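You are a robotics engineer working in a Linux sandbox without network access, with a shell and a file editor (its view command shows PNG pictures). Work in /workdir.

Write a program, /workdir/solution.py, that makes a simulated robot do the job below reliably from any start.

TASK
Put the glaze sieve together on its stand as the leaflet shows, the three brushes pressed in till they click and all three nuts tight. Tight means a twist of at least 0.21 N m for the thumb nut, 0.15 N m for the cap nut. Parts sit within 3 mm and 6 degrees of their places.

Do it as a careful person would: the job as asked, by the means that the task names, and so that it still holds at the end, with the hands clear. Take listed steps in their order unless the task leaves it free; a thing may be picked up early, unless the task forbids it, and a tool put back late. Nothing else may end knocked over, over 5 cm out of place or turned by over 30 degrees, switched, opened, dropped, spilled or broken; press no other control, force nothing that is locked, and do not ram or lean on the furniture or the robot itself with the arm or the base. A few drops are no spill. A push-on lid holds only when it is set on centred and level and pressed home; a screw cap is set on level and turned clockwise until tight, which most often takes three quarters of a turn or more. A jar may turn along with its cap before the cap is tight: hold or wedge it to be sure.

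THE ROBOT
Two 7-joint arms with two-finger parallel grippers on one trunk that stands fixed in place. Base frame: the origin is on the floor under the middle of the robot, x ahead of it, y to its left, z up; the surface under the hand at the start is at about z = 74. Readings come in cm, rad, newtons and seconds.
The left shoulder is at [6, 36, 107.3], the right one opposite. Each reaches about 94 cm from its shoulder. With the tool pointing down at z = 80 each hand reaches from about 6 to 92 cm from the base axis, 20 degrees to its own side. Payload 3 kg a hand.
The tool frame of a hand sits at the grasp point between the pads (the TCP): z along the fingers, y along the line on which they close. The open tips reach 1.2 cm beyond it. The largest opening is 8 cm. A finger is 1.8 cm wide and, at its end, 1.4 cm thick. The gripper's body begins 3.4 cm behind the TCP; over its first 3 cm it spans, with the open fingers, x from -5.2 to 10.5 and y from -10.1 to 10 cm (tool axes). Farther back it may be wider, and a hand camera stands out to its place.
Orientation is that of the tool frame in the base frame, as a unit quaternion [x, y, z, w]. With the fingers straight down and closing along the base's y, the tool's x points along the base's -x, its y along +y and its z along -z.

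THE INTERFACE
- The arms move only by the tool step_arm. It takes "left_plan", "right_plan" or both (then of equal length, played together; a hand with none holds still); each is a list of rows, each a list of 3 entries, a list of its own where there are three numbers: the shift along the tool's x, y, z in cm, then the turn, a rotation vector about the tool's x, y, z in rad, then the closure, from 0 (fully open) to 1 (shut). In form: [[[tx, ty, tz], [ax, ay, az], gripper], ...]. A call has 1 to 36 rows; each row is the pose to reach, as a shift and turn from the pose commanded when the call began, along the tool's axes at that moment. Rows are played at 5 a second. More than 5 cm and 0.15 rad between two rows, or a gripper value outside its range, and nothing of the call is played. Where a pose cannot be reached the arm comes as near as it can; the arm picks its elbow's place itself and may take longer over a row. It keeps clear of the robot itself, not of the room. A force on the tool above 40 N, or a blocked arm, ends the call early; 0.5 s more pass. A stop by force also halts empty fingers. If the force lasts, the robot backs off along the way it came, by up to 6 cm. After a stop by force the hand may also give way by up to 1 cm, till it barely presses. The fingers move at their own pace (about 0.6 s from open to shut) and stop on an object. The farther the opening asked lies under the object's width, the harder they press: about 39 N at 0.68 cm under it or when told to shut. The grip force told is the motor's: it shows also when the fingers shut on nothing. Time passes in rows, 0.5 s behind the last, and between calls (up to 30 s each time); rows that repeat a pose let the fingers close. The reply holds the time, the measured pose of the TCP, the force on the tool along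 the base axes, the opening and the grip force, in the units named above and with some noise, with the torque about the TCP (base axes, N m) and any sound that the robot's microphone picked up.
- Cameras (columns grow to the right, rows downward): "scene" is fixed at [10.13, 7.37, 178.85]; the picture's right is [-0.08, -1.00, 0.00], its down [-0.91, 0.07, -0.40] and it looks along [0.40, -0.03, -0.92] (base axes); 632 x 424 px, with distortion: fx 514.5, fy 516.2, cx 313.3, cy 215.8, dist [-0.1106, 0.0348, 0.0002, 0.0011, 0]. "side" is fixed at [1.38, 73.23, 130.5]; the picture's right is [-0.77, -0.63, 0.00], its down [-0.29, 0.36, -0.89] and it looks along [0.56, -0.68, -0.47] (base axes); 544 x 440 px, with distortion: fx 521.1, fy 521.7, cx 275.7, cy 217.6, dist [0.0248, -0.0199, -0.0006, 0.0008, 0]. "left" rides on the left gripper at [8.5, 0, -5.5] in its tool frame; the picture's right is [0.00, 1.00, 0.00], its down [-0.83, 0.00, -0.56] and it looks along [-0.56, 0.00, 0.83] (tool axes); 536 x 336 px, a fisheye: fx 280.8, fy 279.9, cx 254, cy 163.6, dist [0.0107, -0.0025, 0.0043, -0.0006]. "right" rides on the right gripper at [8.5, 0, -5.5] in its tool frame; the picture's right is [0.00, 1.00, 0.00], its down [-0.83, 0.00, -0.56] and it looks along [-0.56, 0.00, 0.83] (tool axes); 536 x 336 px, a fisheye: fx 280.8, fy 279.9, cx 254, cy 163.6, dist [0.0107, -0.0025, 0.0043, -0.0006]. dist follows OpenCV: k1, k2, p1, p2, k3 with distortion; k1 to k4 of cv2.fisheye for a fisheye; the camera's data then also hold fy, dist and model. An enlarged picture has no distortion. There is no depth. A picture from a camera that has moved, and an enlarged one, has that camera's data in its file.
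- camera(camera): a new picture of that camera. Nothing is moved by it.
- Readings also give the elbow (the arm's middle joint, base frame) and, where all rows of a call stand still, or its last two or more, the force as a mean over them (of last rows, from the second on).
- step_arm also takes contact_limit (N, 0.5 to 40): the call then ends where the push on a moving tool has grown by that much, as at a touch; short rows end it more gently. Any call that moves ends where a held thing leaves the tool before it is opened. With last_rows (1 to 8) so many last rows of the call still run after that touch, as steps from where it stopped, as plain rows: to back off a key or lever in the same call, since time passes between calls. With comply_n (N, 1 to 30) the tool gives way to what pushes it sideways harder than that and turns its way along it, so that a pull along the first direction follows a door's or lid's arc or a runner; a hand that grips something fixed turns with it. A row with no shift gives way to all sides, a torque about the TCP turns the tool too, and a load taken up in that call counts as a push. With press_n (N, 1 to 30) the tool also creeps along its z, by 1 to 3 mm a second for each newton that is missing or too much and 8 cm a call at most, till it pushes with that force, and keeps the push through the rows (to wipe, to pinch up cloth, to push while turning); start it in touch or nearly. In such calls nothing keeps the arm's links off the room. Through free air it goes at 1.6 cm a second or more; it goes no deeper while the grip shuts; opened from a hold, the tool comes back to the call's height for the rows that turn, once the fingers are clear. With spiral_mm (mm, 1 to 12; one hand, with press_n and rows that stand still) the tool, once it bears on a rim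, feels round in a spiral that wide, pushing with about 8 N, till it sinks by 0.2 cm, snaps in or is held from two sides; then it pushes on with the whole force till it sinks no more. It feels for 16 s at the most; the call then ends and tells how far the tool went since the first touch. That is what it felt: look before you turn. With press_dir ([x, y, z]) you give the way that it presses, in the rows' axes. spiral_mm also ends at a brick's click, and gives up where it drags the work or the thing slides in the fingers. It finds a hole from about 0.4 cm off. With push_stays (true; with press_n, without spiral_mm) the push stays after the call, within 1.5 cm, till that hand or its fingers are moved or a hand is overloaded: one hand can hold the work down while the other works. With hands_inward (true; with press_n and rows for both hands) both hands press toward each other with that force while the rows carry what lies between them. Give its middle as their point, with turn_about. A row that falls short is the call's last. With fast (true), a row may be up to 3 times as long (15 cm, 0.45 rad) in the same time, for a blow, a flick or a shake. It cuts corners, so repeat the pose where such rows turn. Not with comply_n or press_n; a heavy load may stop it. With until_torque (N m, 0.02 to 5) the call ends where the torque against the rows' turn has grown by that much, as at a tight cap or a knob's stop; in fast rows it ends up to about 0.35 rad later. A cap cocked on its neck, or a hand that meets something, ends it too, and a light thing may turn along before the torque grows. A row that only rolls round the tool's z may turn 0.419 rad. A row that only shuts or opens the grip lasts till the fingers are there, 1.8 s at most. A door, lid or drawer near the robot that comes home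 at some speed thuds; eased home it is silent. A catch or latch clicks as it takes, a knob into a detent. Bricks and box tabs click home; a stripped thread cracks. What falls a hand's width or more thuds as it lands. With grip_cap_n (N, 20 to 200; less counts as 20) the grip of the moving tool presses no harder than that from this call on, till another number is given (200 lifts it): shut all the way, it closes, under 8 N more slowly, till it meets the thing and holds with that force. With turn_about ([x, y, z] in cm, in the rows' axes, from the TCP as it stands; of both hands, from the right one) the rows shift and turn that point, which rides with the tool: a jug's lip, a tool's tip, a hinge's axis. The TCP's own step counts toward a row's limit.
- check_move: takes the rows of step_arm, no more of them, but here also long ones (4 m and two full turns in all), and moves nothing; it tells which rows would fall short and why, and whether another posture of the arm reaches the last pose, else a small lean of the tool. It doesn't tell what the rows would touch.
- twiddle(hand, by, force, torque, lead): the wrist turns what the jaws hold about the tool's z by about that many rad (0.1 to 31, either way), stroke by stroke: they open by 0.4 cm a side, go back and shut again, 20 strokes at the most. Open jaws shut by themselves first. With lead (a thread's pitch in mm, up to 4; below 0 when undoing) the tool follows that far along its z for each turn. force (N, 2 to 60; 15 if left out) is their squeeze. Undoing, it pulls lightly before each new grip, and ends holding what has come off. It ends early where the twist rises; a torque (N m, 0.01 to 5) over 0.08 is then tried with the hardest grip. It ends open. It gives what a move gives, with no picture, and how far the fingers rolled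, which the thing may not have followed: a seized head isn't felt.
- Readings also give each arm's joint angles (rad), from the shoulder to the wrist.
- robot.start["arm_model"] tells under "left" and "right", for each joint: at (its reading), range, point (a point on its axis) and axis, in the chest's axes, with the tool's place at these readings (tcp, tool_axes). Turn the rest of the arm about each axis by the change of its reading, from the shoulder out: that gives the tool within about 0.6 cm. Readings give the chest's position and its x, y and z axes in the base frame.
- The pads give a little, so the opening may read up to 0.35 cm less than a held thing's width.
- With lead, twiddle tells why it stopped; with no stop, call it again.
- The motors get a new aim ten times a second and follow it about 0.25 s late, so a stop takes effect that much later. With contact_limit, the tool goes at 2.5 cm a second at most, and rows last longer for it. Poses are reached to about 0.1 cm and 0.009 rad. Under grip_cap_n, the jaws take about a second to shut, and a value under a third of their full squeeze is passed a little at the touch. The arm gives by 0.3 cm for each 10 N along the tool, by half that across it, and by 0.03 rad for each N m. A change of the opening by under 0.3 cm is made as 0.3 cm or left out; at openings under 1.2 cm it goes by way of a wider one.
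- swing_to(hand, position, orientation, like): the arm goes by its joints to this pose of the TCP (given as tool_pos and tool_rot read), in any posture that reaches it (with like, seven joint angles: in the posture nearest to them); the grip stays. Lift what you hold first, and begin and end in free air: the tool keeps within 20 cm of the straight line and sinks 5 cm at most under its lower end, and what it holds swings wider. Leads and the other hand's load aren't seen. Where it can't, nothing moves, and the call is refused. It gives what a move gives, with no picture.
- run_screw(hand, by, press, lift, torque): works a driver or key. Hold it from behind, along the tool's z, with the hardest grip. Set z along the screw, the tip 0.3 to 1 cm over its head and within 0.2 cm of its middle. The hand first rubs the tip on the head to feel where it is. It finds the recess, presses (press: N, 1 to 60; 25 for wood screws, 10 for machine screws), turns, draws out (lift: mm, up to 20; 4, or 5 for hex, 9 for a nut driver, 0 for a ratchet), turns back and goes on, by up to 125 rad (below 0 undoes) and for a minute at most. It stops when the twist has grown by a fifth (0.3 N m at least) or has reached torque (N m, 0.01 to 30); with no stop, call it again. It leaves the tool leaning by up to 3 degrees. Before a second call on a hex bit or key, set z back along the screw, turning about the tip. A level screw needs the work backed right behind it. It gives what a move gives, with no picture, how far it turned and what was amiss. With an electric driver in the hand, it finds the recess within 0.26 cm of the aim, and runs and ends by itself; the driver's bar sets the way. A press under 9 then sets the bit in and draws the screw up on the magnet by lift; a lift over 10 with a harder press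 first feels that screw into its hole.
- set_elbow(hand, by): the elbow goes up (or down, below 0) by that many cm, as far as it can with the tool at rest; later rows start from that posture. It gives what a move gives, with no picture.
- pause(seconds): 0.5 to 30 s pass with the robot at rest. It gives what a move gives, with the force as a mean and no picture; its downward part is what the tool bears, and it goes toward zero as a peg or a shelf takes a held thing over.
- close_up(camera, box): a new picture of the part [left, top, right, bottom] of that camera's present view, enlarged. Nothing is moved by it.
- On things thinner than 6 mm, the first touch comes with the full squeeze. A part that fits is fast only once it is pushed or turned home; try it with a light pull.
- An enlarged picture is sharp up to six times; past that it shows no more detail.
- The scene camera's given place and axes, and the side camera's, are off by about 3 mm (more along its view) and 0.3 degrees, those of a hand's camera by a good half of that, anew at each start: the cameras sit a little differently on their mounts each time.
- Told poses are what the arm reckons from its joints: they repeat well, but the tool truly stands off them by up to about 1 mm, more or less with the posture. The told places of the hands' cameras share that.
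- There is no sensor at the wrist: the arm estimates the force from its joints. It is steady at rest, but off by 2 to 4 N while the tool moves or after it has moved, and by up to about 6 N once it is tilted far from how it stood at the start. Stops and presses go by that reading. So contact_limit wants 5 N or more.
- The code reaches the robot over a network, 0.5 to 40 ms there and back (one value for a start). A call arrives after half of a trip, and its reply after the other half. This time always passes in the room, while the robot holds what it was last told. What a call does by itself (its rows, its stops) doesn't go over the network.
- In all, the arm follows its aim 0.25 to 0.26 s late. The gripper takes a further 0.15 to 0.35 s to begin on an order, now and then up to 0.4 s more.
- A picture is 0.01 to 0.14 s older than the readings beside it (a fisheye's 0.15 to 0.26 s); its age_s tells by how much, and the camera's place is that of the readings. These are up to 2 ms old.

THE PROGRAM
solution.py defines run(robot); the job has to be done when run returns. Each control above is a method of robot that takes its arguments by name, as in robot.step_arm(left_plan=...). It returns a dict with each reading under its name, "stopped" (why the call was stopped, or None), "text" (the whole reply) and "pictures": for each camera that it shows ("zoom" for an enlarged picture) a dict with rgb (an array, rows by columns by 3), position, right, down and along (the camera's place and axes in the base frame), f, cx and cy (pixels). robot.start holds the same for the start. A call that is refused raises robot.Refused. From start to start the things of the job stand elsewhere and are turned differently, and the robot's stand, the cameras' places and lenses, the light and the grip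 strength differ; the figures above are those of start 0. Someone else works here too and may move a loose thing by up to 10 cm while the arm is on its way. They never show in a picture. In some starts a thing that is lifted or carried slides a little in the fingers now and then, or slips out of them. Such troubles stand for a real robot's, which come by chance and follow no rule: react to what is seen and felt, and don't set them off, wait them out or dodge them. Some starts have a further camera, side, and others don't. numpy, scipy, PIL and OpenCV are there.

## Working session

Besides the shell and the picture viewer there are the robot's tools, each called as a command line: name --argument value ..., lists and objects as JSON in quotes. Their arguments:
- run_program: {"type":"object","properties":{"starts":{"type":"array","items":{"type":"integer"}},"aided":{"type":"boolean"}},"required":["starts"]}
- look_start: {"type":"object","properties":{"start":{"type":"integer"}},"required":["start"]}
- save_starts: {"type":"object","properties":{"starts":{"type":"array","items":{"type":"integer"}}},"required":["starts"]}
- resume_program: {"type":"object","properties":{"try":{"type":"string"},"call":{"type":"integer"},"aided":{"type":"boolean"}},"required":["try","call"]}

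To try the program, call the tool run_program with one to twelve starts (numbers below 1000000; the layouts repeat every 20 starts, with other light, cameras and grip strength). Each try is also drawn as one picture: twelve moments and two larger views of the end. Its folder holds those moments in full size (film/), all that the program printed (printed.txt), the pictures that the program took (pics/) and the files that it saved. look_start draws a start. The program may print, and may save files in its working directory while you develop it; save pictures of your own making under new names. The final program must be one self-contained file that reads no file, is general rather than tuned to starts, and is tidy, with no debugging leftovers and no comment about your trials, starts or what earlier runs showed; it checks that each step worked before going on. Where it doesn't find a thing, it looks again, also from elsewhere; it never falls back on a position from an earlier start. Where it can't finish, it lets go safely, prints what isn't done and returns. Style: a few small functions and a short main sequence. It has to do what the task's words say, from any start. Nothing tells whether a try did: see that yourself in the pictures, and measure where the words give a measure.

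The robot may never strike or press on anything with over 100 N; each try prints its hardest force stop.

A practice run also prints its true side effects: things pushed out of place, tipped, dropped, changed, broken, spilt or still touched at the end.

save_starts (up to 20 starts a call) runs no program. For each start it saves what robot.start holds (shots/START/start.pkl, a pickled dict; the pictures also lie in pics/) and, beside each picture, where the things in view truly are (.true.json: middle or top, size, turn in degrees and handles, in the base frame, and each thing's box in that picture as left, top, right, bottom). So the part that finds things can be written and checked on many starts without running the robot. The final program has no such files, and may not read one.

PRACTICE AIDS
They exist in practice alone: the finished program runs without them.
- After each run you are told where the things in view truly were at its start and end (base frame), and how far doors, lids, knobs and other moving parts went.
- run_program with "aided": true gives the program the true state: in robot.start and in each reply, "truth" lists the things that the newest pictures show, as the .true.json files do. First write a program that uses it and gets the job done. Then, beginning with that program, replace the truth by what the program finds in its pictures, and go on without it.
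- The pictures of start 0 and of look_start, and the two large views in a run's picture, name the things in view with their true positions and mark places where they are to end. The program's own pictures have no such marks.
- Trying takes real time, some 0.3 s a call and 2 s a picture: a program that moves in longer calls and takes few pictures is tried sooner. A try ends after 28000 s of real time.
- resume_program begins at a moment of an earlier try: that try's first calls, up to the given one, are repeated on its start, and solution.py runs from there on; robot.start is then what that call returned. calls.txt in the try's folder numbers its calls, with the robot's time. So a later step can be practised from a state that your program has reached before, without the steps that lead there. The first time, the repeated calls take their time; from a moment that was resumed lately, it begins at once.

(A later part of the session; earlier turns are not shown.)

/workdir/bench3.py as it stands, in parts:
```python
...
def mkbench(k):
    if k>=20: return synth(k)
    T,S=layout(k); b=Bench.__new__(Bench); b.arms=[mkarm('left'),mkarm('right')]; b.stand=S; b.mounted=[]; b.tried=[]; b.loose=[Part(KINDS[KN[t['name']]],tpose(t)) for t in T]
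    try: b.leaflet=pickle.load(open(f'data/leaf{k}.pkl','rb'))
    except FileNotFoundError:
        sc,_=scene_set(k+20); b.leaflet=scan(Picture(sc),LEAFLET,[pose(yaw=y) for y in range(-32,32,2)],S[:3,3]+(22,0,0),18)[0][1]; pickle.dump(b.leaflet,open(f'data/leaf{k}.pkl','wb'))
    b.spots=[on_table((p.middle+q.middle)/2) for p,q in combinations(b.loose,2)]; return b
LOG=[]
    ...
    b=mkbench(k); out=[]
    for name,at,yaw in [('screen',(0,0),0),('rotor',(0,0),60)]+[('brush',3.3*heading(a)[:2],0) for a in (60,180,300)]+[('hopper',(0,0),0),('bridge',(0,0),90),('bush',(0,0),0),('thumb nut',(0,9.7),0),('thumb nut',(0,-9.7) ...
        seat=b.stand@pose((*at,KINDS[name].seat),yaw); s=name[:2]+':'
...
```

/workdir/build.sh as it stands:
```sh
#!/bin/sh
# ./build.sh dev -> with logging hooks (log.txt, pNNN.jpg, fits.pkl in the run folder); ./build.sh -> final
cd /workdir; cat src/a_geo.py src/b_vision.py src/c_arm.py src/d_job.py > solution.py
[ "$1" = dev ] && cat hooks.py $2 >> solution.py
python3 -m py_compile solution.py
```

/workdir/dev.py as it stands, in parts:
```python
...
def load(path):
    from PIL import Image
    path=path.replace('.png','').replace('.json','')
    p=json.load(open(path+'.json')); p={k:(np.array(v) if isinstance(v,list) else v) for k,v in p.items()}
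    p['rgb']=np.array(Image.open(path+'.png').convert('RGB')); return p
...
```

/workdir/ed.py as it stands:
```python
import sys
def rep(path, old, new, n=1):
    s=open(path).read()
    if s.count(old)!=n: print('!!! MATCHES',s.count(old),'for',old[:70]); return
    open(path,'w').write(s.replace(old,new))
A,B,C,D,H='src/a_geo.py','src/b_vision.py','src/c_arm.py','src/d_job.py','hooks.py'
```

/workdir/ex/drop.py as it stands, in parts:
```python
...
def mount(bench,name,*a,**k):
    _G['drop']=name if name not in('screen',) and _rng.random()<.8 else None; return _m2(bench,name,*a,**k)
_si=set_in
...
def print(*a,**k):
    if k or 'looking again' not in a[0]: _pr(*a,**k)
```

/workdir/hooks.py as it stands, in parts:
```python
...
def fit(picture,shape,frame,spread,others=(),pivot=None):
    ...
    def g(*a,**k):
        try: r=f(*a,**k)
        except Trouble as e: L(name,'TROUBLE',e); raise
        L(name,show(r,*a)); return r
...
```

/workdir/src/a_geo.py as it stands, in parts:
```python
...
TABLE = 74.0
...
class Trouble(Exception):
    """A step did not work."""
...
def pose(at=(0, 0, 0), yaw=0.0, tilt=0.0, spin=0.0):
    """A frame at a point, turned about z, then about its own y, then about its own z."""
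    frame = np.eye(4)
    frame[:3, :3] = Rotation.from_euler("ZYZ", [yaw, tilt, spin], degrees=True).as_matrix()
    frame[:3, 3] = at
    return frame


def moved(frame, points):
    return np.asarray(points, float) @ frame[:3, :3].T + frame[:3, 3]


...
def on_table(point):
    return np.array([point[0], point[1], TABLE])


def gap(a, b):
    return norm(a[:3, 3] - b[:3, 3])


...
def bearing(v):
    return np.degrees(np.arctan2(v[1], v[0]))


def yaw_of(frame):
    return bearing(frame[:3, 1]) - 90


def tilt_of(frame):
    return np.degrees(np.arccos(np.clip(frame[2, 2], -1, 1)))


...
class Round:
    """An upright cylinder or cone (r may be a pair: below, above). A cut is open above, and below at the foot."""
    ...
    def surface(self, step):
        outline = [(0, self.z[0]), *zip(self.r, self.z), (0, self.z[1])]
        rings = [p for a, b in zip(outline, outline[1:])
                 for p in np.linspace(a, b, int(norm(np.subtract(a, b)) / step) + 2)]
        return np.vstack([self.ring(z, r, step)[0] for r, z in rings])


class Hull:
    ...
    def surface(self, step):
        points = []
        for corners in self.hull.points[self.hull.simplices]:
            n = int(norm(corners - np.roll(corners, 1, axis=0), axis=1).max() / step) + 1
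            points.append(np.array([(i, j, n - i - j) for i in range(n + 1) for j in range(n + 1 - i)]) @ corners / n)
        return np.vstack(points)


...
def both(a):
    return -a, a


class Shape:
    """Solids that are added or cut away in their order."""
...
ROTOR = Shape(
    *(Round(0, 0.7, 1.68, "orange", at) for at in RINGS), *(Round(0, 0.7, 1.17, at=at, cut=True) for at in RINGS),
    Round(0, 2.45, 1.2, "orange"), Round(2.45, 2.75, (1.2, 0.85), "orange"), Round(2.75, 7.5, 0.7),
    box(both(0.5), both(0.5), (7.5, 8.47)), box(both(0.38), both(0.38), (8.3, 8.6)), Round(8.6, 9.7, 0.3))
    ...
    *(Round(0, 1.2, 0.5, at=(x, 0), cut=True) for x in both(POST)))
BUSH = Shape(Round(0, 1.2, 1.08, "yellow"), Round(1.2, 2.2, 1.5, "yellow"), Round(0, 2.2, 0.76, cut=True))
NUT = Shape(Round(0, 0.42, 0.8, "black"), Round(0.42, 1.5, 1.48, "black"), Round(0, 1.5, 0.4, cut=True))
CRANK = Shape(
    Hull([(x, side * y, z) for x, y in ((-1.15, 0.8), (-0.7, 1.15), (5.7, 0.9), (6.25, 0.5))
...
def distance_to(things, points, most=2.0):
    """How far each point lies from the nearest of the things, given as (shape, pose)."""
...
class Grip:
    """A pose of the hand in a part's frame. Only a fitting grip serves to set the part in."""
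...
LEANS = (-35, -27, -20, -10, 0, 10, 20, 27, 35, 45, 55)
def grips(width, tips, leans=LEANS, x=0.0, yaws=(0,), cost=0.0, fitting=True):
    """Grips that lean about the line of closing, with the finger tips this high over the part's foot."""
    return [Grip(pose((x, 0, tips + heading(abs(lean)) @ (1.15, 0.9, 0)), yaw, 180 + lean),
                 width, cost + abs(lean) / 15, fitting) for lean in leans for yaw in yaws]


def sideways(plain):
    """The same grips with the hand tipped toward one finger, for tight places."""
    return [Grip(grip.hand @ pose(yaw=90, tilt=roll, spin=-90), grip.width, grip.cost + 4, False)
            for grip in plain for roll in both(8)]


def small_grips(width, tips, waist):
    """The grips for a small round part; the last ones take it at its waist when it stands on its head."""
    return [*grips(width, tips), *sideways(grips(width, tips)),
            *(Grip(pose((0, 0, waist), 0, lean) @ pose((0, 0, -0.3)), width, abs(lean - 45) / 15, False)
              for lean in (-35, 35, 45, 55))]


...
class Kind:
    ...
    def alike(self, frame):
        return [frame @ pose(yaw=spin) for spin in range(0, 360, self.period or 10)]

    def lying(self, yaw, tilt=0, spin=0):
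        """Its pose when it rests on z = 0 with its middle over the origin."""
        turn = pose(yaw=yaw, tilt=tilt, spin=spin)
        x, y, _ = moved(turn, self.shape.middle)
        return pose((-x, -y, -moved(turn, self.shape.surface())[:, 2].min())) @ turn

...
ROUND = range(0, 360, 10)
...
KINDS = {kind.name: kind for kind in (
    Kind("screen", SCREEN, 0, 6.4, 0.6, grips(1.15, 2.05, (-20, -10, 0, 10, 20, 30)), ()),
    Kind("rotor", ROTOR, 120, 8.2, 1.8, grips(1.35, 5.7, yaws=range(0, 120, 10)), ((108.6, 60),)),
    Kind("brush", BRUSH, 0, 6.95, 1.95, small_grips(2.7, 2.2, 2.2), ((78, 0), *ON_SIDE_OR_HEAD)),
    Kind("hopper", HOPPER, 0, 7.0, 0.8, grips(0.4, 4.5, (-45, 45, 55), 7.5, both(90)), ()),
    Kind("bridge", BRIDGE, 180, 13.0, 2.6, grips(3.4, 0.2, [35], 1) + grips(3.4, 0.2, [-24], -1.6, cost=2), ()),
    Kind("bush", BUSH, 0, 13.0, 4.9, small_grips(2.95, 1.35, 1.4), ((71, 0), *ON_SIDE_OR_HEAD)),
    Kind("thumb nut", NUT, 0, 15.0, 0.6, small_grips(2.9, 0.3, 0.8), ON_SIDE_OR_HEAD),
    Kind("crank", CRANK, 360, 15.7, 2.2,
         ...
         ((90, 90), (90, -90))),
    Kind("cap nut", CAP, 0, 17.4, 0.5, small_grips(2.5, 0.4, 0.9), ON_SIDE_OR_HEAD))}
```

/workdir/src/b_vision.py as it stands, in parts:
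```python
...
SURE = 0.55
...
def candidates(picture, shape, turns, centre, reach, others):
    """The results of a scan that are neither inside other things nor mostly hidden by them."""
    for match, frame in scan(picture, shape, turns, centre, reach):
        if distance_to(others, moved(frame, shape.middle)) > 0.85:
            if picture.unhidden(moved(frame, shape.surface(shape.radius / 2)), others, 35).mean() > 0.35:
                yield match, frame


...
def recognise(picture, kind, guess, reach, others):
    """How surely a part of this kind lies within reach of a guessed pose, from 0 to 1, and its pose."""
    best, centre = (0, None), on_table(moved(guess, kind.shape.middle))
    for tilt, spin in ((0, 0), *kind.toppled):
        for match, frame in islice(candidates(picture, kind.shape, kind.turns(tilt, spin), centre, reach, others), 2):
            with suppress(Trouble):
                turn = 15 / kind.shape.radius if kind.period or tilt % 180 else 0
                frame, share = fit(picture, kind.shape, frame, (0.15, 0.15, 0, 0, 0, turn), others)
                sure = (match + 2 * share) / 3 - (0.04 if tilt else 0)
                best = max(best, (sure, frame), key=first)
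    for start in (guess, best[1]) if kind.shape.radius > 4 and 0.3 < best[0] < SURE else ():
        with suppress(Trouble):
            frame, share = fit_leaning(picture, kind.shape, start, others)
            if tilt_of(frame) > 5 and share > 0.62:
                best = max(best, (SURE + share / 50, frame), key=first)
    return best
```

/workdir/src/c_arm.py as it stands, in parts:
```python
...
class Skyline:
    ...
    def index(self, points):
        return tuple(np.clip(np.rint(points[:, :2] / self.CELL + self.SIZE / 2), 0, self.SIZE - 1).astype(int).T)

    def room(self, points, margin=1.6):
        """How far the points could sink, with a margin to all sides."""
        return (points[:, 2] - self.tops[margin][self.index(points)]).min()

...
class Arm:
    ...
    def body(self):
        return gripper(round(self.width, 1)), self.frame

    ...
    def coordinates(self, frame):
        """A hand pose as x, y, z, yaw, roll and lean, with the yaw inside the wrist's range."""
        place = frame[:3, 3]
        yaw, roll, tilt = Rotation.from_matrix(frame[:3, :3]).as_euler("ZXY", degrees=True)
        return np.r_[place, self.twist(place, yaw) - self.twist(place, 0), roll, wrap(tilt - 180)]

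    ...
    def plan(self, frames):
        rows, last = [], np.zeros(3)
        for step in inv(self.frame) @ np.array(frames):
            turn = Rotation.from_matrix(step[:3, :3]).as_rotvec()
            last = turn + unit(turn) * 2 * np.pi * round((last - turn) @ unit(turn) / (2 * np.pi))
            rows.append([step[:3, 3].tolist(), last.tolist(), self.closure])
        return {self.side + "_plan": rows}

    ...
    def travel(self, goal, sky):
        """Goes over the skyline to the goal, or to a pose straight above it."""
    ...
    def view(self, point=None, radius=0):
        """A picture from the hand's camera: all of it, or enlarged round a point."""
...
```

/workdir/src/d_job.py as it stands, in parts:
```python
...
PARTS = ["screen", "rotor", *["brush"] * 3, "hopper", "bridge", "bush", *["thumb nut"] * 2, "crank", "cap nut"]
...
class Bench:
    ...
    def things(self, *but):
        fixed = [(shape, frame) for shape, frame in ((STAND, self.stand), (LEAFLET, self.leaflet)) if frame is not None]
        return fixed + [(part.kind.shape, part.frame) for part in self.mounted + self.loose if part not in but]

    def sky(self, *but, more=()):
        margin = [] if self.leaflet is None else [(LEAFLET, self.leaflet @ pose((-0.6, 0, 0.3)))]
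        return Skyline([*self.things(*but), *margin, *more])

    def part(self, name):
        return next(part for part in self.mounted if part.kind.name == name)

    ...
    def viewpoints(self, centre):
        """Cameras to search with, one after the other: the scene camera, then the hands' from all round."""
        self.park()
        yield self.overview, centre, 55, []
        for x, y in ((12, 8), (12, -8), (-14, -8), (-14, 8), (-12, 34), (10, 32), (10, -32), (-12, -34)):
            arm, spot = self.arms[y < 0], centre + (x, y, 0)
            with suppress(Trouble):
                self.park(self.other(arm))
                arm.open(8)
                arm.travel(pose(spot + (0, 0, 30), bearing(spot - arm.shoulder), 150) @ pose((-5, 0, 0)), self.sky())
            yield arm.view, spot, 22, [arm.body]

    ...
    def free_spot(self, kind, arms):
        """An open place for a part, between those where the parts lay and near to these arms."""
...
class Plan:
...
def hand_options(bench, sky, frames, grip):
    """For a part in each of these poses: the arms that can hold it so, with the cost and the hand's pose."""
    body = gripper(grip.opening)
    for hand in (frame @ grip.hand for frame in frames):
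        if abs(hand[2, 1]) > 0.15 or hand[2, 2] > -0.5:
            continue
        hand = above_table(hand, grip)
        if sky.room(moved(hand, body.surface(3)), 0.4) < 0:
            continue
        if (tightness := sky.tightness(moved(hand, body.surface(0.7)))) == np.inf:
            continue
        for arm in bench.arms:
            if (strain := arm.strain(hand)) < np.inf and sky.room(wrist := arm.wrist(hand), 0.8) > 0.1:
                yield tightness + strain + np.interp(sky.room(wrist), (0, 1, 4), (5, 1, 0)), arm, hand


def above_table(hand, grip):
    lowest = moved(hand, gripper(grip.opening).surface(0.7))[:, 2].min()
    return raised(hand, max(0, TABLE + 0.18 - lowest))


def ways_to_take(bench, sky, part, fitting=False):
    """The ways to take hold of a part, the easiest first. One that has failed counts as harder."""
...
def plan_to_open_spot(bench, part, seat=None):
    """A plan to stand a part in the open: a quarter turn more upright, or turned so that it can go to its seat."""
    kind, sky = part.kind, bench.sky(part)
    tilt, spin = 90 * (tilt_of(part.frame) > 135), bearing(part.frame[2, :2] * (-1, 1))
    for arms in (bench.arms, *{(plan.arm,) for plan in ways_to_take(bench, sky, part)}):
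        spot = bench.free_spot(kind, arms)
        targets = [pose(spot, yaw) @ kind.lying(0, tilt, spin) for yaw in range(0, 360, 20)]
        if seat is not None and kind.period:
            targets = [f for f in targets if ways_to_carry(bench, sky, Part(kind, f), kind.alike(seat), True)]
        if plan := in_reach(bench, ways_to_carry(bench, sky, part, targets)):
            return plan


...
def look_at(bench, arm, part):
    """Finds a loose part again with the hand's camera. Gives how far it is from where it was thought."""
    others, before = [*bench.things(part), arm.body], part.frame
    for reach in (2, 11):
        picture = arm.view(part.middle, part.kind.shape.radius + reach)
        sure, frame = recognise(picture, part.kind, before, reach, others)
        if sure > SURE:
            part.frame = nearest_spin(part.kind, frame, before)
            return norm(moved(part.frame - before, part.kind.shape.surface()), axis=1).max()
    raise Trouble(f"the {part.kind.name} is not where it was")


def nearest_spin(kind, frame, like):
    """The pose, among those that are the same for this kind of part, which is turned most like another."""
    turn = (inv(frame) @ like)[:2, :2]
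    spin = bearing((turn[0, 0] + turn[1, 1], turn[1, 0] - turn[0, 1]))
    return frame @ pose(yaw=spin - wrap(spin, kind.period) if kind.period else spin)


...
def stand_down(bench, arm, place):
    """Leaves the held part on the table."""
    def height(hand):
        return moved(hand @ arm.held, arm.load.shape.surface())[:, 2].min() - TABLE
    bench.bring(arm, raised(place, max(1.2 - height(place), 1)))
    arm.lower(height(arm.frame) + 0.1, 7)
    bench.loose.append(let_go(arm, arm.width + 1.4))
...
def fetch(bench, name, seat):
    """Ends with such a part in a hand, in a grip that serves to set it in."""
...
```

View /workdir/v/a.png

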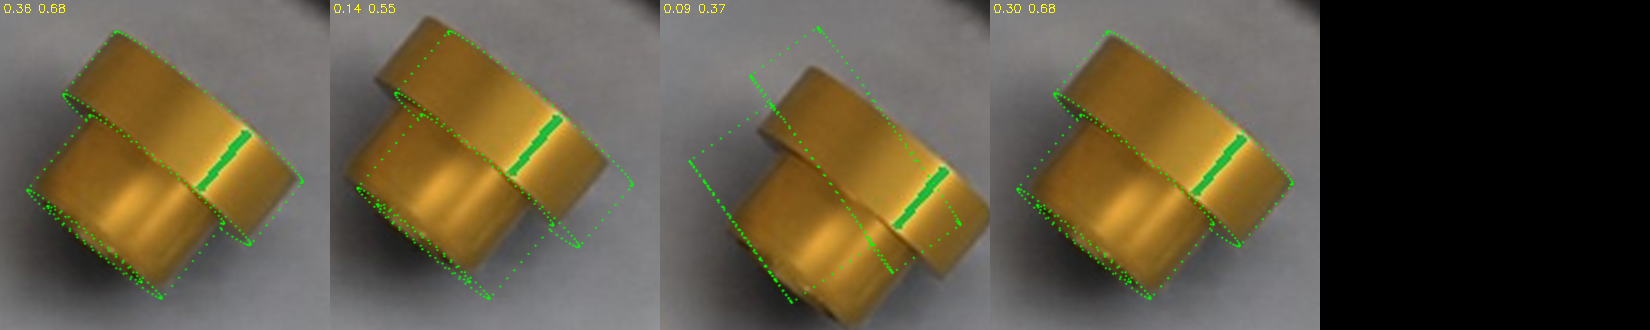

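```bash
cd /workdir && python3 - <<'E'
from ed import *
rep(A,'BUSH = Shape(Round(0, 1.2, 1.08, "yellow"), Round(1.2, 2.2, 1.5, "yellow"), Round(0, 2.2, 0.76, cut=True))',
'''BUSH = Shape(
    Round(0, 0.17, (0.92, 1.07), "yellow"), Round(0.17, 1.2, 1.07, "yellow"), Round(1.2, 2.2, 1.5, "yellow"),
    Round(0, 2.2, 0.76, cut=True))''')
rep(A,'small_grips(2.95, 1.35, 1.4), ((71, 0)','small_grips(2.95, 1.35, 1.7, 2.2), ((68, 0)')
rep(A,'small_grips(2.7, 2.2, 2.2)','small_grips(2.7, 2.2, 2.6, 3.3)')
rep(A,'small_grips(2.9, 0.3, 0.8)','small_grips(2.9, 0.3, 0.9, 1.45)')
rep(A,'small_grips(2.5, 0.4, 0.9)','small_grips(2.5, 0.4, 1.0, 1.8)')
rep(A,'''def small_grips(width, tips, waist):
    """The grips for a small round part; the last ones take it at its waist when it stands on its head."""
    return [*grips(width, tips), *sideways(grips(width, tips)),
            *(Grip(pose((0, 0, waist), 0, lean) @ pose((0, 0, -0.3)), width, abs(lean - 45) / 15, False)
              for lean in (-35, 35, 45, 55))]
''','''def small_grips(width, tips, waist, length):
    """The grips for a small round part: from above and, for when it has toppled, by its waist or by its ends."""
    back = pose((0, 0, -0.3))
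    by_waist = [Grip(pose((0, 0, waist), 0, tilt) @ back, width, 2, False) for tilt in range(-125, 126, 10)]
    by_ends = [Grip(pose((0, 0, length / 2), 0, 90, spin) @ back, length, 5, False) for spin in both(90)]
    return [*grips(width, tips), *by_waist, *by_ends, *sideways(grips(width, tips) + by_ends)]
''')
rep(A,'''    Kind("rotor", ROTOR, 120, 8.2, 1.8, grips(1.35, 5.7, yaws=range(0, 120, 10)), ((108.6, 60),)),''',
'''    Kind("rotor", ROTOR, 120, 8.2, 1.8,
         grips(1.35, 5.7, LEANS[:-2], yaws=ROUND[:12]) + grips(1.35, 4.1, [-55], yaws=[60], fitting=False),
         ((108.6, 60),)),''')
rep(B,'''    for tilt, spin in ((0, 0), *kind.toppled):
        for match, frame in islice(candidates(picture, kind.shape, kind.turns(tilt, spin), centre, reach, others), 2):
            with suppress(Trouble):
                turn = 15 / kind.shape.radius if kind.period or tilt % 180 else 0
                frame, share = fit(picture, kind.shape, frame, (0.15, 0.15, 0, 0, 0, turn), others)
                sure = (match + 2 * share) / 3 - (0.04 if tilt else 0)
                best = max(best, (sure, frame), key=first)
''','''    for tilt, spin in ((0, 0), *kind.toppled):
        spread = (0.15, 0.15, 0, 0, 0, 15 / kind.shape.radius if kind.period or tilt % 180 else 0)
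        for turns in np.array_split(kind.turns(tilt, spin), 6 if tilt % 180 else 1) if best[0] < 0.72 else ():
            for match, frame in islice(candidates(picture, kind.shape, turns, centre, reach, others), 1 if tilt else 2):
                with suppress(Trouble):
                    if match > 0.18 or not tilt:
                        frame, share = fit(picture, kind.shape, frame, spread, others)
                        sure = max((match + 2 * share) / 3, share - 0.07) - (0.03 if tilt else 0)
                        best = max(best, (sure, frame), key=first)
''')
rep(D,'''arm.travel(pose(spot + (0, 0, 30), bearing(spot - arm.shoulder), 150) @ pose((-5, 0, 0)), self.sky())''',
'''arm.travel(pose(spot, bearing(spot - arm.shoulder)) @ pose((-6, 0, 24), 0, 150, 180), self.sky())''')
rep(D,'''    for hand in (frame @ grip.hand for frame in frames):
        if abs(hand[2, 1]) > 0.15 or hand[2, 2] > -0.5:
            continue
        hand = above_table(hand, grip)
        if sky.room(moved(hand, body.surface(3)), 0.4) < 0:''','''    for ideal in (frame @ grip.hand for frame in frames):
        if abs(ideal[2, 1]) > 0.15 or ideal[2, 2] > -0.5:
            continue
        hand = above_table(ideal, grip)
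        if gap(hand, ideal) > 1.1 or sky.room(moved(hand, body.surface(3)), 0.4) < 0:''')
rep(D,'''    tilt, spin = 90 * (tilt_of(part.frame) > 135), bearing(part.frame[2, :2] * (-1, 1))
    for arms in (bench.arms, *{(plan.arm,) for plan in ways_to_take(bench, sky, part)}):
        spot = bench.free_spot(kind, arms)
        targets = [pose(spot, yaw) @ kind.lying(0, tilt, spin) for yaw in range(0, 360, 20)]
        if seat is not None and kind.period:
''','''    rests = [[kind.lying(0)]]
    if tilt_of(part.frame) > 135:
        rests.append([kind.lying(0, 90, spin) for spin in (0, 180)])
    if tilt_of(part.frame) > 45:
        rests.append(kind.alike(pose(-on_table(part.middle)) @ part.frame))
    for rest, arms in product(rests, (bench.arms, *{(plan.arm,) for plan in ways_to_take(bench, sky, part)})):
        spot = bench.free_spot(kind, arms)
        targets = [pose(spot, yaw) @ frame for frame in rest for yaw in range(0, 360, 20)]
        if seat is not None and kind.period and rest is rests[0]:
''')
rep(D,'''"""A plan to stand a part in the open: a quarter turn more upright, or turned so that it can go to its seat."""''',
'''"""A plan to stand a part in the open: as nearly upright as can be, and turned so that it can go to its seat."""''')
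rep(D,'''    others, before = [*bench.things(part), arm.body], part.frame
    for reach in (2, 11):
        picture = arm.view(part.middle, part.kind.shape.radius + reach)
        sure, frame = recognise(picture, part.kind, before, reach, others)
        if sure > SURE:
            part.frame = nearest_spin(part.kind, frame, before)
            return norm(moved(part.frame - before, part.kind.shape.surface()), axis=1).max()
    raise Trouble(f"the {part.kind.name} is not where it was")
''','''    others, before, best = [*bench.things(part), arm.body], part.frame, (0, None)
    for reach in (2, 11):
        if best[0] < SURE + 0.03:
            picture = arm.view(part.middle, part.kind.shape.radius + reach)
            best = max(best, recognise(picture, part.kind, before, reach, others), key=first)
    if best[0] < SURE - 0.05:
        raise Trouble(f"the {part.kind.name} is not where it was")
    part.frame = nearest_spin(part.kind, best[1], before)
    return norm(moved(part.frame - before, part.kind.shape.surface()), axis=1).max()
''')
rep(D,'''    def height(hand):
        return moved(hand @ arm.held, arm.load.shape.surface())[:, 2].min() - TABLE
''','''    def height(hand):
        return min(moved(hand @ arm.held, arm.load.shape.surface())[:, 2].min(),
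                   moved(hand, arm.body[0].surface())[:, 2].min() - 0.2) - TABLE
''')
E
cat > t22.py <<'E'
from bench3 import *
r=np.random.default_rng(int(sys.argv[1]))
def stand_down(b,arm,place):
    p=b.plan.part; p.frame=place@inv(b.plan.pick)@p.frame; b.loose.append(p); LOG.append('>%d t%d>'%(arm.coordinates(place)[5],tilt_of(p.frame)))
    t=tilt_of(p.frame)
    if p.kind.name=='brush' and 45<t<135: t=78
    p.frame=pose(on_table(p.middle))@p.kind.lying(bearing(p.frame[:3,2]) if 5<t<175 else yaw_of(p.frame),t,bearing(p.frame[2,:2]*(-1,1)) if 5<t<175 else 0)
import bench3; bench3.stand_down=stand_down
for name in ('rotor','brush','bush','thumb nut','crank','cap nut'):
  for tp in KINDS[name].toppled:
   for i in range(2 if name!='rotor' else 4):
    k=int(r.integers(20)); b=mkbench(k); kind=KINDS[name]
    for n in PARTS[:PARTS.index(name)]:
        p=next(p for p in b.loose if p.kind.name==n); b.loose.remove(p); p.frame=b.stand@pose((0,0,p.kind.seat),90); b.mounted.append(p)
    ps=[p for p in b.loose if p.kind.name==name]; part=ps[0]; b.loose=[p for p in b.loose if p not in ps[1:]]; m=part.middle
    while True:
        part.frame=pose(on_table(m+r.normal(size=3)*3))@kind.lying(r.uniform(0,360),*tp)
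        if distance_to(b.things(part),moved(part.frame,kind.shape.surface())).min()>.2: break
    LOG.clear(); t0=time.time(); s=str(moved(inv(b.stand),part.middle)[:2].round())
    try: bench3.fetch(b,name,b.stand@pose((0,9.7*(name=='thumb nut')+3.3*(name=='brush'),kind.seat)))
    except bench3.Trouble: LOG.append('FAIL')
    print(k,name,tp,s,''.join(LOG),'%ds'%(time.time()-t0),flush=True)
E
export OMP_NUM_THREADS=1; python3 t22.py 0 > /tmp/b0 & python3 t22.py 1 > /tmp/b1; wait; cat /tmp/b0 /tmp/b1
```

```text
17 rotor (108.6, 60) [ -5. -32.] r54>-54 t0>l0 4s
12 rotor (108.6, 60) [-19. -20.] l54>-54 t0>r0 4s
11 rotor (108.6, 60) [-16. -38.] r0>0 t0>r54>-54 t0>r-10 9s
18 rotor (108.6, 60) [-22. -24.] l54>-54 t0>l0 4s
1 brush (78, 0) [ -9. -22.] r-23>55 t0>r10 0s
5 brush (78, 0) [-11. -15.] r-23>55 t0>l10 0s
14 brush (90, 0) [-13.  -7.] r-40>40 t89>l51 0s
7 brush (90, 0) [-21. -38.] r55>-35 t0>r10 0s
13 brush (180, 0) [  3. -15.] r-35>55 t89>r-23>55 t0>l10 0s
11 brush (180, 0) [18. 13.] l5>5 t179>l55>-35 t89>r-23>55 t0>l10 2s
7 bush (68, 0) [-10. -42.] r58 0s
16 bush (68, 0) [  3. -20.] r48 0s
14 bush (90, 0) [-13. -16.] r15>15 t89>l-35>55 t0>r0 1s
4 bush (90, 0) [-12. -40.] r-35>55 t0>r0 0s
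15 bush (180, 0) [-22. -19.] l-35>55 t89>l15>15 t89>l-35>55 t0>l0 3s
18 bush (180, 0) [ 15. -10.] r-35>55 t89>r-35>55 t0>l-10 1s
12 thumb nut (90, 0) [14.  2.] FAIL 0s
18 thumb nut (90, 0) [-18.   2.] l55(8)>-35 t0>l-10 0s
18 thumb nut (180, 0) [-16.   8.] l-35>55 t89>r15>15 t90>l-35(7) 2s
18 thumb nut (180, 0) [-18.   8.] l-35>55 t89>r15>15 t90>l-35(7) 2s
7 crank (90, 90) [ 22. -31.] r55>55 t89>r55>55 t90>r55>55 t90>r55>55 t90>r55>55 t90>r55>55 t90>r55>55 t90>r55>55 t90>r55>55 t90>r55>55 t90>FAIL 4s
2 crank (90, 90) [-12. -36.] r55>55 t89>r55>55 t90>r55>55 t89>r55>55 t90>r55>55 t89>r55>55 t90>r55>55 t89>r55>55 t90>r55>55 t89>r55>55 t90>FAIL 4s
8 crank (90, -90) [13.  9.] FAIL 0s
10 crank (90, -90) [ 15. -33.] r-35(8)>-35 t89>r-35>-35 t90>r-35>-35 t90>r-35>-35 t90>r-35>-35 t90>r-35>-35 t90>r-35>-35 t90>r-35>-35 t90>r-35>-35 t90>r-35>-35 t90>FAIL 3s
1 cap nut (90, 0) [-7. 13.] l-25>-25 t90>r55 0s
15 cap nut (90, 0) [-11.   7.] l-25>-25 t90>l55 0s
2 cap nut (180, 0) [-12.  -1.] l55>-35 t89>r-5>-5 t90>r-35 1s
11 cap nut (180, 0) [  1. -15.] r-35>55 t89>r55 0s
9 rotor (108.6, 60) [-15. -20.] r0>0 t0>r54>-54 t0>r0 10s
10 rotor (108.6, 60) [-13. -21.] r54>-54 t0>l0 4s
9 rotor (108.6, 60) [-18. -17.] r54>-54 t0>l0 4s
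15 rotor (108.6, 60) [-15. -12.] FAIL 4s
9 brush (78, 0) [-15. -38.] r-23>55 t0>l10 0s
9 brush (78, 0) [-20. -30.] r51>-27 t0>l10 0s
8 brush (90, 0) [-16. -35.] r55>-35 t0>l10 0s
12 brush (90, 0) [11. -8.] r-10(8)>0 t90>l58>-20 t0>r10 1s
15 brush (180, 0) [ 8. 11.] l-35>55 t89>r58(9)>-20 t0>r10 1s
17 brush (180, 0) [ 12. -10.] l5(12)>5 t179>l-35>55 t89>l57>57 t78>l51(9) 3s
7 bush (68, 0) [ -8. -42.] r58 0s
3 bush (68, 0) [-11. -39.] r-13>55 t0>l0 0s
5 bush (90, 0) [-17. -33.] r-35>55 t0>l0 0s
14 bush (90, 0) [ -8. -19.] r5>5 t90>r35>35 t90>r-35>55 t0>r0 2s
6 bush (180, 0) [  8. -38.] r-35>55 t89>r-35>55 t0>l0 1s
17 bush (180, 0) [-17. -30.] l-35>55 t89>l-35>55 t0>l0 1s
5 thumb nut (90, 0) [-12.   8.] l45>45 t89>l-35(8) 1s
4 thumb nut (90, 0) [14. -8.] r-5>-5 t90>l-35 0s
0 thumb nut (180, 0) [13. 13.] l-35>55 t89>r15>15 t89>l-35 1s
13 thumb nut (180, 0) [-6. -2.] FAIL 0s
0 crank (90, 90) [19. -8.] FAIL 0s
14 crank (90, 90) [ -5. -27.] l-35(8)>-35 t90>r55>55 t90>r55>55 t90>r55>55 t90>r55>55 t90>r55>55 t90>r55>55 t90>r55>55 t90>r55>55 t90>r55>55 t90>FAIL 4s
15 crank (90, -90) [ -8. -33.] r55>55 t90>r55>55 t90>r55>55 t90>r55>55 t90>r55>55 t90>r55>55 t90>r55>55 t90>r55>55 t90>r55>55 t90>r55>55 t90>FAIL 4s
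19 crank (90, -90) [-12.  -5.] r55>55 t90>r55>55 t90>r55>55 t90>r55>55 t89>r55>55 t90>r55>55 t89>r55>55 t90>r55>55 t89>r55>55 t90>r55>55 t89>FAIL 4s
1 cap nut (90, 0) [-7.  8.] FAIL 0s
8 cap nut (90, 0) [-15.  -7.] l55 0s
2 cap nut (180, 0) [-16.   5.] r55>-35 t89>l-35(7) 0s
2 cap nut (180, 0) [-13.   5.] r55>-35 t89>l-35(7) 0s
```

```bash
cd /workdir && cat > t23.py <<'E'
from bench3 import *
b=mkbench(2); name='crank'; kind=KINDS[name]
for n in PARTS[:PARTS.index(name)]:
    p=next(p for p in b.loose if p.kind.name==n); b.loose.remove(p); p.frame=b.stand@pose((0,0,p.kind.seat),90); b.mounted.append(p)
part=[p for p in b.loose if p.kind.name==name][0]; sky=b.sky(part)
for yaw in range(0,360,30):
    seat=b.stand@pose((0,0,kind.seat),yaw); print(yaw,[(a.side,round(c,1)) for g in kind.grips if g.fitting for c,a,h in hand_options(b,sky,[seat],g)])
E
python3 t23.py
```

```text
0 []
30 []
60 []
90 []
120 []
150 []
180 []
210 []
240 []
270 []
300 []
330 []
```

```bash
cd /workdir && sed -i "s/pose((0,0,p.kind.seat),90)/pose((0,9.7*(n=='thumb nut'),p.kind.seat),90)/; s/^for name in (.*/for name in sys.argv[2:] or ('rotor','brush','bush','thumb nut','crank','cap nut'):/" t22.py; export OMP_NUM_THREADS=1; python3 t22.py 0 crank > /tmp/b0 & python3 t22.py 1 crank > /tmp/b1; wait; cat /tmp/b0 /tmp/b1; sed -i "s/_rng.random()<.8/_rng.random()<(.3 if name=='brush' else .8)/" ex/drop.py; ./build.sh dev ex/drop.py
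```

```text
17 crank (90, 90) [11.  4.] FAIL 0s
12 crank (90, 90) [  8. -23.] r55>-35 t0>r0 0s
11 crank (90, -90) [-15. -18.] r-35>54 t0>l0 0s
18 crank (90, -90) [10. -1.] FAIL 0s
9 crank (90, 90) [ 27. -25.] FAIL 0s
10 crank (90, 90) [ 24. -34.] r-35>55 t0>r0 0s
1 crank (90, -90) [16.  8.] FAIL 0s
0 crank (90, -90) [17. -4.] FAIL 0s
```

run_program --starts '[109,112,115,116,104,101]' --aided true

```text
start 109: the program ran to its end; ended at 1282 s after 919 calls; force stops 0; side effects: none; picture: runs/034_start109/film.png
truly, at the start (base frame, cm): mesh screen middle [48.3, 28.8, 75.8], turned 98.0 degrees; brush rotor middle [44.7, -12.8, 78.9], turned -4.0 degrees; sieve hopper middle [68.2, 31.4, 77.0], turned 92.0 degrees; sieve bridge middle [71.6, -24.9, 74.6], turned -97.0 degrees; brass bush middle [59.7, -25.3, 75.1], turned 77.0 degrees; sieve crank middle [85.7, -24.2, 76.3], turned -160.0 degrees; sieve brush middle [42.1, -24.2, 75.7], turned -106.0 degrees; sieve brush middle [53.0, -33.9, 75.7], turned 165.0 degrees; sieve brush middle [73.2, -4.3, 75.7], turned -53.0 degrees; thumb nut middle [48.2, 9.9, 74.7], turned -39.0 degrees; thumb nut middle [55.0, -13.6, 74.7], turned 105.0 degrees; cap nut middle [45.5, 5.2, 74.9], turned -3.0 degrees; catch bowl middle [63.1, 4.3, 76.3], turned -5.0 degrees
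truly, at the end (base frame, cm): mesh screen middle [63.1, 4.4, 82.2], turned 82.0 degrees; brush rotor middle [63.7, 3.9, 87.1], turned -123.0 degrees; sieve hopper middle [63.0, 4.3, 84.0], turned 109.0 degrees; sieve bridge middle [63.1, 4.3, 87.6], turned -96.0 degrees; brass bush middle [63.0, 4.3, 88.1], turned 115.0 degrees; sieve crank middle [61.5, 2.2, 91.7], turned -123.0 degrees; sieve brush middle [63.2, 7.6, 82.6], turned -106.0 degrees; sieve brush middle [60.1, 2.9, 82.6], turned -41.0 degrees; sieve brush middle [65.8, 2.5, 82.6], turned -5.0 degrees; thumb nut middle [62.2, -5.4, 89.7], turned 138.0 degrees; thumb nut middle [64.0, 13.9, 89.7], turned -9.0 degrees; cap nut middle [63.0, 4.3, 92.3], turned -87.0 degrees
The sieve is together.
real 1187 s

start 112: the program ran to its end; ended at 2011 s after 1453 calls; force stops 0; side effects: none; picture: runs/034_start112/film.png
truly, at the start (base frame, cm): mesh screen middle [46.8, 28.5, 75.8], turned -151.0 degrees; brush rotor middle [40.3, -24.5, 78.9], turned -163.0 degrees; sieve hopper middle [66.3, 26.1, 77.0], turned 101.0 degrees; sieve bridge middle [75.4, -34.6, 74.6], turned -91.0 degrees; brass bush middle [47.2, -15.2, 75.1], turned -61.0 degrees; sieve crank middle [66.9, -29.4, 76.3], turned -20.0 degrees; sieve brush middle [73.4, -6.1, 75.7], turned 167.0 degrees; sieve brush middle [50.2, -25.7, 75.7], turned -34.0 degrees; sieve brush middle [55.0, -41.2, 75.7], turned 84.0 degrees; thumb nut middle [72.8, -0.6, 74.7], turned -18.0 degrees; thumb nut middle [41.8, -9.9, 74.7], turned -85.0 degrees; cap nut middle [49.5, -36.6, 74.9], turned 130.0 degrees; catch bowl middle [61.0, -2.1, 76.3], turned -3.0 degrees
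truly, at the end (base frame, cm): mesh screen middle [61.0, -2.0, 82.2], turned -154.0 degrees; brush rotor middle [60.3, -2.4, 87.1], turned 124.0 degrees; sieve hopper middle [60.9, -2.0, 84.0], turned 88.0 degrees; sieve bridge middle [61.0, -2.0, 87.6], turned -93.0 degrees; brass bush middle [61.0, -1.9, 88.6], turned -14.0 degrees; sieve crank middle [59.5, 0.3, 91.8], turned 124.0 degrees; sieve brush middle [58.3, -3.8, 82.6], turned 46.0 degrees; sieve brush middle [64.0, -3.5, 82.7], turned -100.0 degrees; sieve brush middle [60.8, 1.3, 82.6], turned 138.0 degrees; thumb nut middle [61.4, 7.6, 89.7], turned 90.0 degrees; thumb nut middle [60.5, -11.8, 89.7], turned -148.0 degrees; cap nut middle [61.0, -2.0, 92.3], turned 166.0 degrees
The sieve is together.
real 1722 s

start 115: the program ran to its end; ended at 727 s after 600 calls; force stops 0; side effects: none; picture: runs/034_start115/film.png
truly, at the start (base frame, cm): mesh screen middle [43.0, 28.6, 75.8], turned 159.0 degrees; brush rotor middle [38.4, -10.7, 78.9], turned 177.0 degrees; sieve hopper middle [63.3, 36.3, 77.0], turned 163.0 degrees; sieve bridge middle [60.8, -28.5, 74.6], turned 97.0 degrees; brass bush middle [26.4, -10.5, 75.1], turned 21.0 degrees; sieve crank middle [36.6, -32.2, 76.3], turned -66.0 degrees; sieve brush middle [59.8, 10.4, 75.7], turned 178.0 degrees; sieve brush middle [38.1, -18.3, 75.7], turned 76.0 degrees; sieve brush middle [52.9, -34.8, 75.7], turned 75.0 degrees; thumb nut middle [67.1, 6.7, 74.7], turned -101.0 degrees; thumb nut middle [61.3, -7.0, 74.7], turned 1.0 degrees; cap nut middle [39.6, 5.2, 74.9], turned -119.0 degrees; leaflet middle [82.2, -10.6, 87.3], turned -100.0 degrees
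truly, at the end (base frame, cm): mesh screen middle [51.9, -0.2, 82.2], turned 155.0 degrees; brush rotor middle [52.3, -1.0, 87.1], turned -153.0 degrees; sieve hopper middle [63.3, 36.3, 77.0], turned 163.0 degrees; sieve bridge middle [60.8, -28.5, 74.6], turned 97.0 degrees; brass bush middle [26.4, -10.5, 75.1], turned 21.0 degrees; sieve crank middle [36.6, -32.2, 76.3], turned -66.0 degrees; sieve brush middle [58.6, 2.7, 75.3], turned -136.0 degrees; sieve brush middle [53.7, 2.5, 82.6], turned 93.0 degrees; sieve brush middle [48.6, 0.0, 82.6], turned -158.0 degrees; thumb nut middle [67.1, 6.7, 74.7], turned -100.0 degrees; thumb nut middle [61.3, -7.0, 74.7], turned 1.0 degrees; cap nut middle [39.6, 5.2, 74.9], turned -119.0 degrees; catch bowl middle [51.8, -0.1, 76.3], turned -4.0 degrees
Stopped: row 1 steps farther than a row can; nothing moved. Not done: brush 3, hopper, bridge, bush, left thumb nut, right thumb nut, crank, cap nut.
real 819 s

start 116: the program ran to its end; ended at 312 s after 253 calls; force stops 0; side effects: none; picture: runs/034_start116/film.png
truly, at the start (base frame, cm): mesh screen middle [36.8, 13.1, 75.8], turned 1.0 degrees; brush rotor middle [33.0, -23.1, 78.9], turned 126.0 degrees; sieve hopper middle [57.1, 23.2, 77.0], turned 9.0 degrees; sieve bridge middle [67.4, -14.8, 74.6], turned 86.0 degrees; brass bush middle [56.1, -24.9, 75.1], turned -145.0 degrees; sieve crank middle [63.0, -33.8, 76.3], turned 60.0 degrees; sieve brush middle [57.4, -18.4, 75.7], turned -10.0 degrees; sieve brush middle [43.9, -41.6, 75.7], turned -79.0 degrees; sieve brush middle [43.0, -25.5, 75.7], turned 127.0 degrees; thumb nut middle [67.6, 3.3, 74.7], turned 141.0 degrees; thumb nut middle [32.0, 2.7, 74.7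], turned -166.0 degrees; cap nut middle [48.6, -19.9, 74.9], turned -1.0 degrees; catch bowl middle [51.3, -3.1, 76.3], turned -6.0 degrees; leaflet middle [82.6, -8.0, 87.3], turned -93.0 degrees
truly, at the end (base frame, cm): mesh screen middle [51.3, -3.0, 82.2], turned 15.0 degrees; brush rotor middle [51.6, -3.8, 87.1], turned -156.0 degrees; sieve hopper middle [57.1, 23.2, 77.0], turned 9.0 degrees; sieve bridge middle [67.4, -14.8, 74.6], turned 86.0 degrees; brass bush middle [56.1, -24.9, 75.1], turned -145.0 degrees; sieve crank middle [63.2, -34.0, 76.3], turned 60.0 degrees; sieve brush middle [41.7, -27.3, 75.3], turned -114.0 degrees; sieve brush middle [43.9, -41.6, 75.7], turned -79.0 degrees; sieve brush middle [43.2, -25.2, 75.7], turned 124.0 degrees; thumb nut middle [67.6, 3.3, 74.7], turned 141.0 degrees; thumb nut middle [32.0, 2.7, 74.7], turned -166.0 degrees; cap nut middle [48.6, -19.9, 74.9], turned -1.0 degrees; catch bowl middle [51.3, -3.1, 76.3], turned -6.0 degrees
Stopped: row 1 steps farther than a row can; nothing moved. Not done: brush 1, brush 2, brush 3, hopper, bridge, bush, left thumb nut, right thumb nut, crank, cap nut.
real 357 s

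start 104: the program ran to its end; ended at 1335 s after 1199 calls; force stops 0; side effects: none; picture: runs/034_start104/film.png
truly, at the start (base frame, cm): mesh screen middle [63.2, 14.9, 75.8], turned 180.0 degrees; brush rotor middle [61.3, -38.4, 78.9], turned -45.0 degrees; sieve hopper middle [79.4, 4.9, 77.0], turned -104.0 degrees; sieve bridge middle [73.9, -40.4, 74.6], turned -87.0 degrees; brass bush middle [45.7, -51.1, 75.1], turned 153.0 degrees; sieve crank middle [46.7, -5.9, 76.3], turned -96.0 degrees; sieve brush middle [45.2, -22.5, 75.7], turned 6.0 degrees; sieve brush middle [53.1, -21.2, 75.7], turned 98.0 degrees; sieve brush middle [79.1, -23.8, 75.7], turned 178.0 degrees; thumb nut middle [74.0, -22.1, 74.7], turned -140.0 degrees; thumb nut middle [81.6, -8.0, 74.7], turned -87.0 degrees; cap nut middle [49.0, 12.1, 74.9], turned -9.0 degrees; catch bowl middle [63.8, -13.4, 76.3], turned -12.0 degrees
truly, at the end (base frame, cm): mesh screen middle [63.9, -13.4, 82.2], turned -173.0 degrees; brush rotor middle [64.5, -12.9, 87.1], turned -44.0 degrees; sieve hopper middle [45.5, -37.0, 77.0], turned -143.0 degrees; sieve bridge middle [73.9, -40.4, 74.6], turned -87.0 degrees; brass bush middle [45.7, -51.1, 75.1], turned 153.0 degrees; sieve crank middle [46.7, -5.9, 76.3], turned -96.0 degrees; sieve brush middle [60.8, -12.6, 82.6], turned 38.0 degrees; sieve brush middle [66.3, -11.1, 82.6], turned 134.0 degrees; sieve brush middle [83.3, -18.7, 75.7], turned 48.0 degrees; thumb nut middle [74.0, -22.1, 74.7], turned -140.0 degrees; thumb nut middle [54.9, 4.7, 74.7], turned -157.0 degrees; cap nut middle [49.0, 12.1, 74.9], turned -9.0 degrees
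Stopped: no hand can get at the brush. Not done: brush 3, hopper, bridge, bush, left thumb nut, right thumb nut, crank, cap nut.
real 1349 s

start 101: the program ran to its end; ended at 1442 s after 1010 calls; force stops 0; side effects: none; picture: runs/034_start101/film.png
truly, at the start (base frame, cm): mesh screen middle [41.5, 29.8, 75.8], turned 82.0 degrees; brush rotor middle [60.8, -11.9, 78.9], turned 157.0 degrees; sieve hopper middle [60.6, 36.4, 77.0], turned -115.0 degrees; sieve bridge middle [75.3, -15.0, 74.6], turned -74.0 degrees; brass bush middle [73.9, 3.0, 75.1], turned -21.0 degrees; sieve crank middle [71.0, 15.5, 76.3], turned 81.0 degrees; sieve brush middle [46.9, -15.7, 75.7], turned 107.0 degrees; sieve brush middle [41.6, 14.5, 75.7], turned 77.0 degrees; sieve brush middle [59.2, -22.8, 75.7], turned 106.0 degrees; thumb nut middle [36.6, 6.5, 74.7], turned -140.0 degrees; thumb nut middle [45.3, -22.7, 74.7], turned 30.0 degrees; cap nut middle [47.0, 17.4, 74.9], turned 130.0 degrees; catch bowl middle [56.2, 7.2, 76.3], turned 7.0 degrees; leaflet middle [87.4, 19.5, 87.3], turned -84.0 degrees
truly, at the end (base frame, cm): 
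Stopped: row 1 steps farther than a row can; nothing moved. Not done: cap nut.
real 1379 s
```

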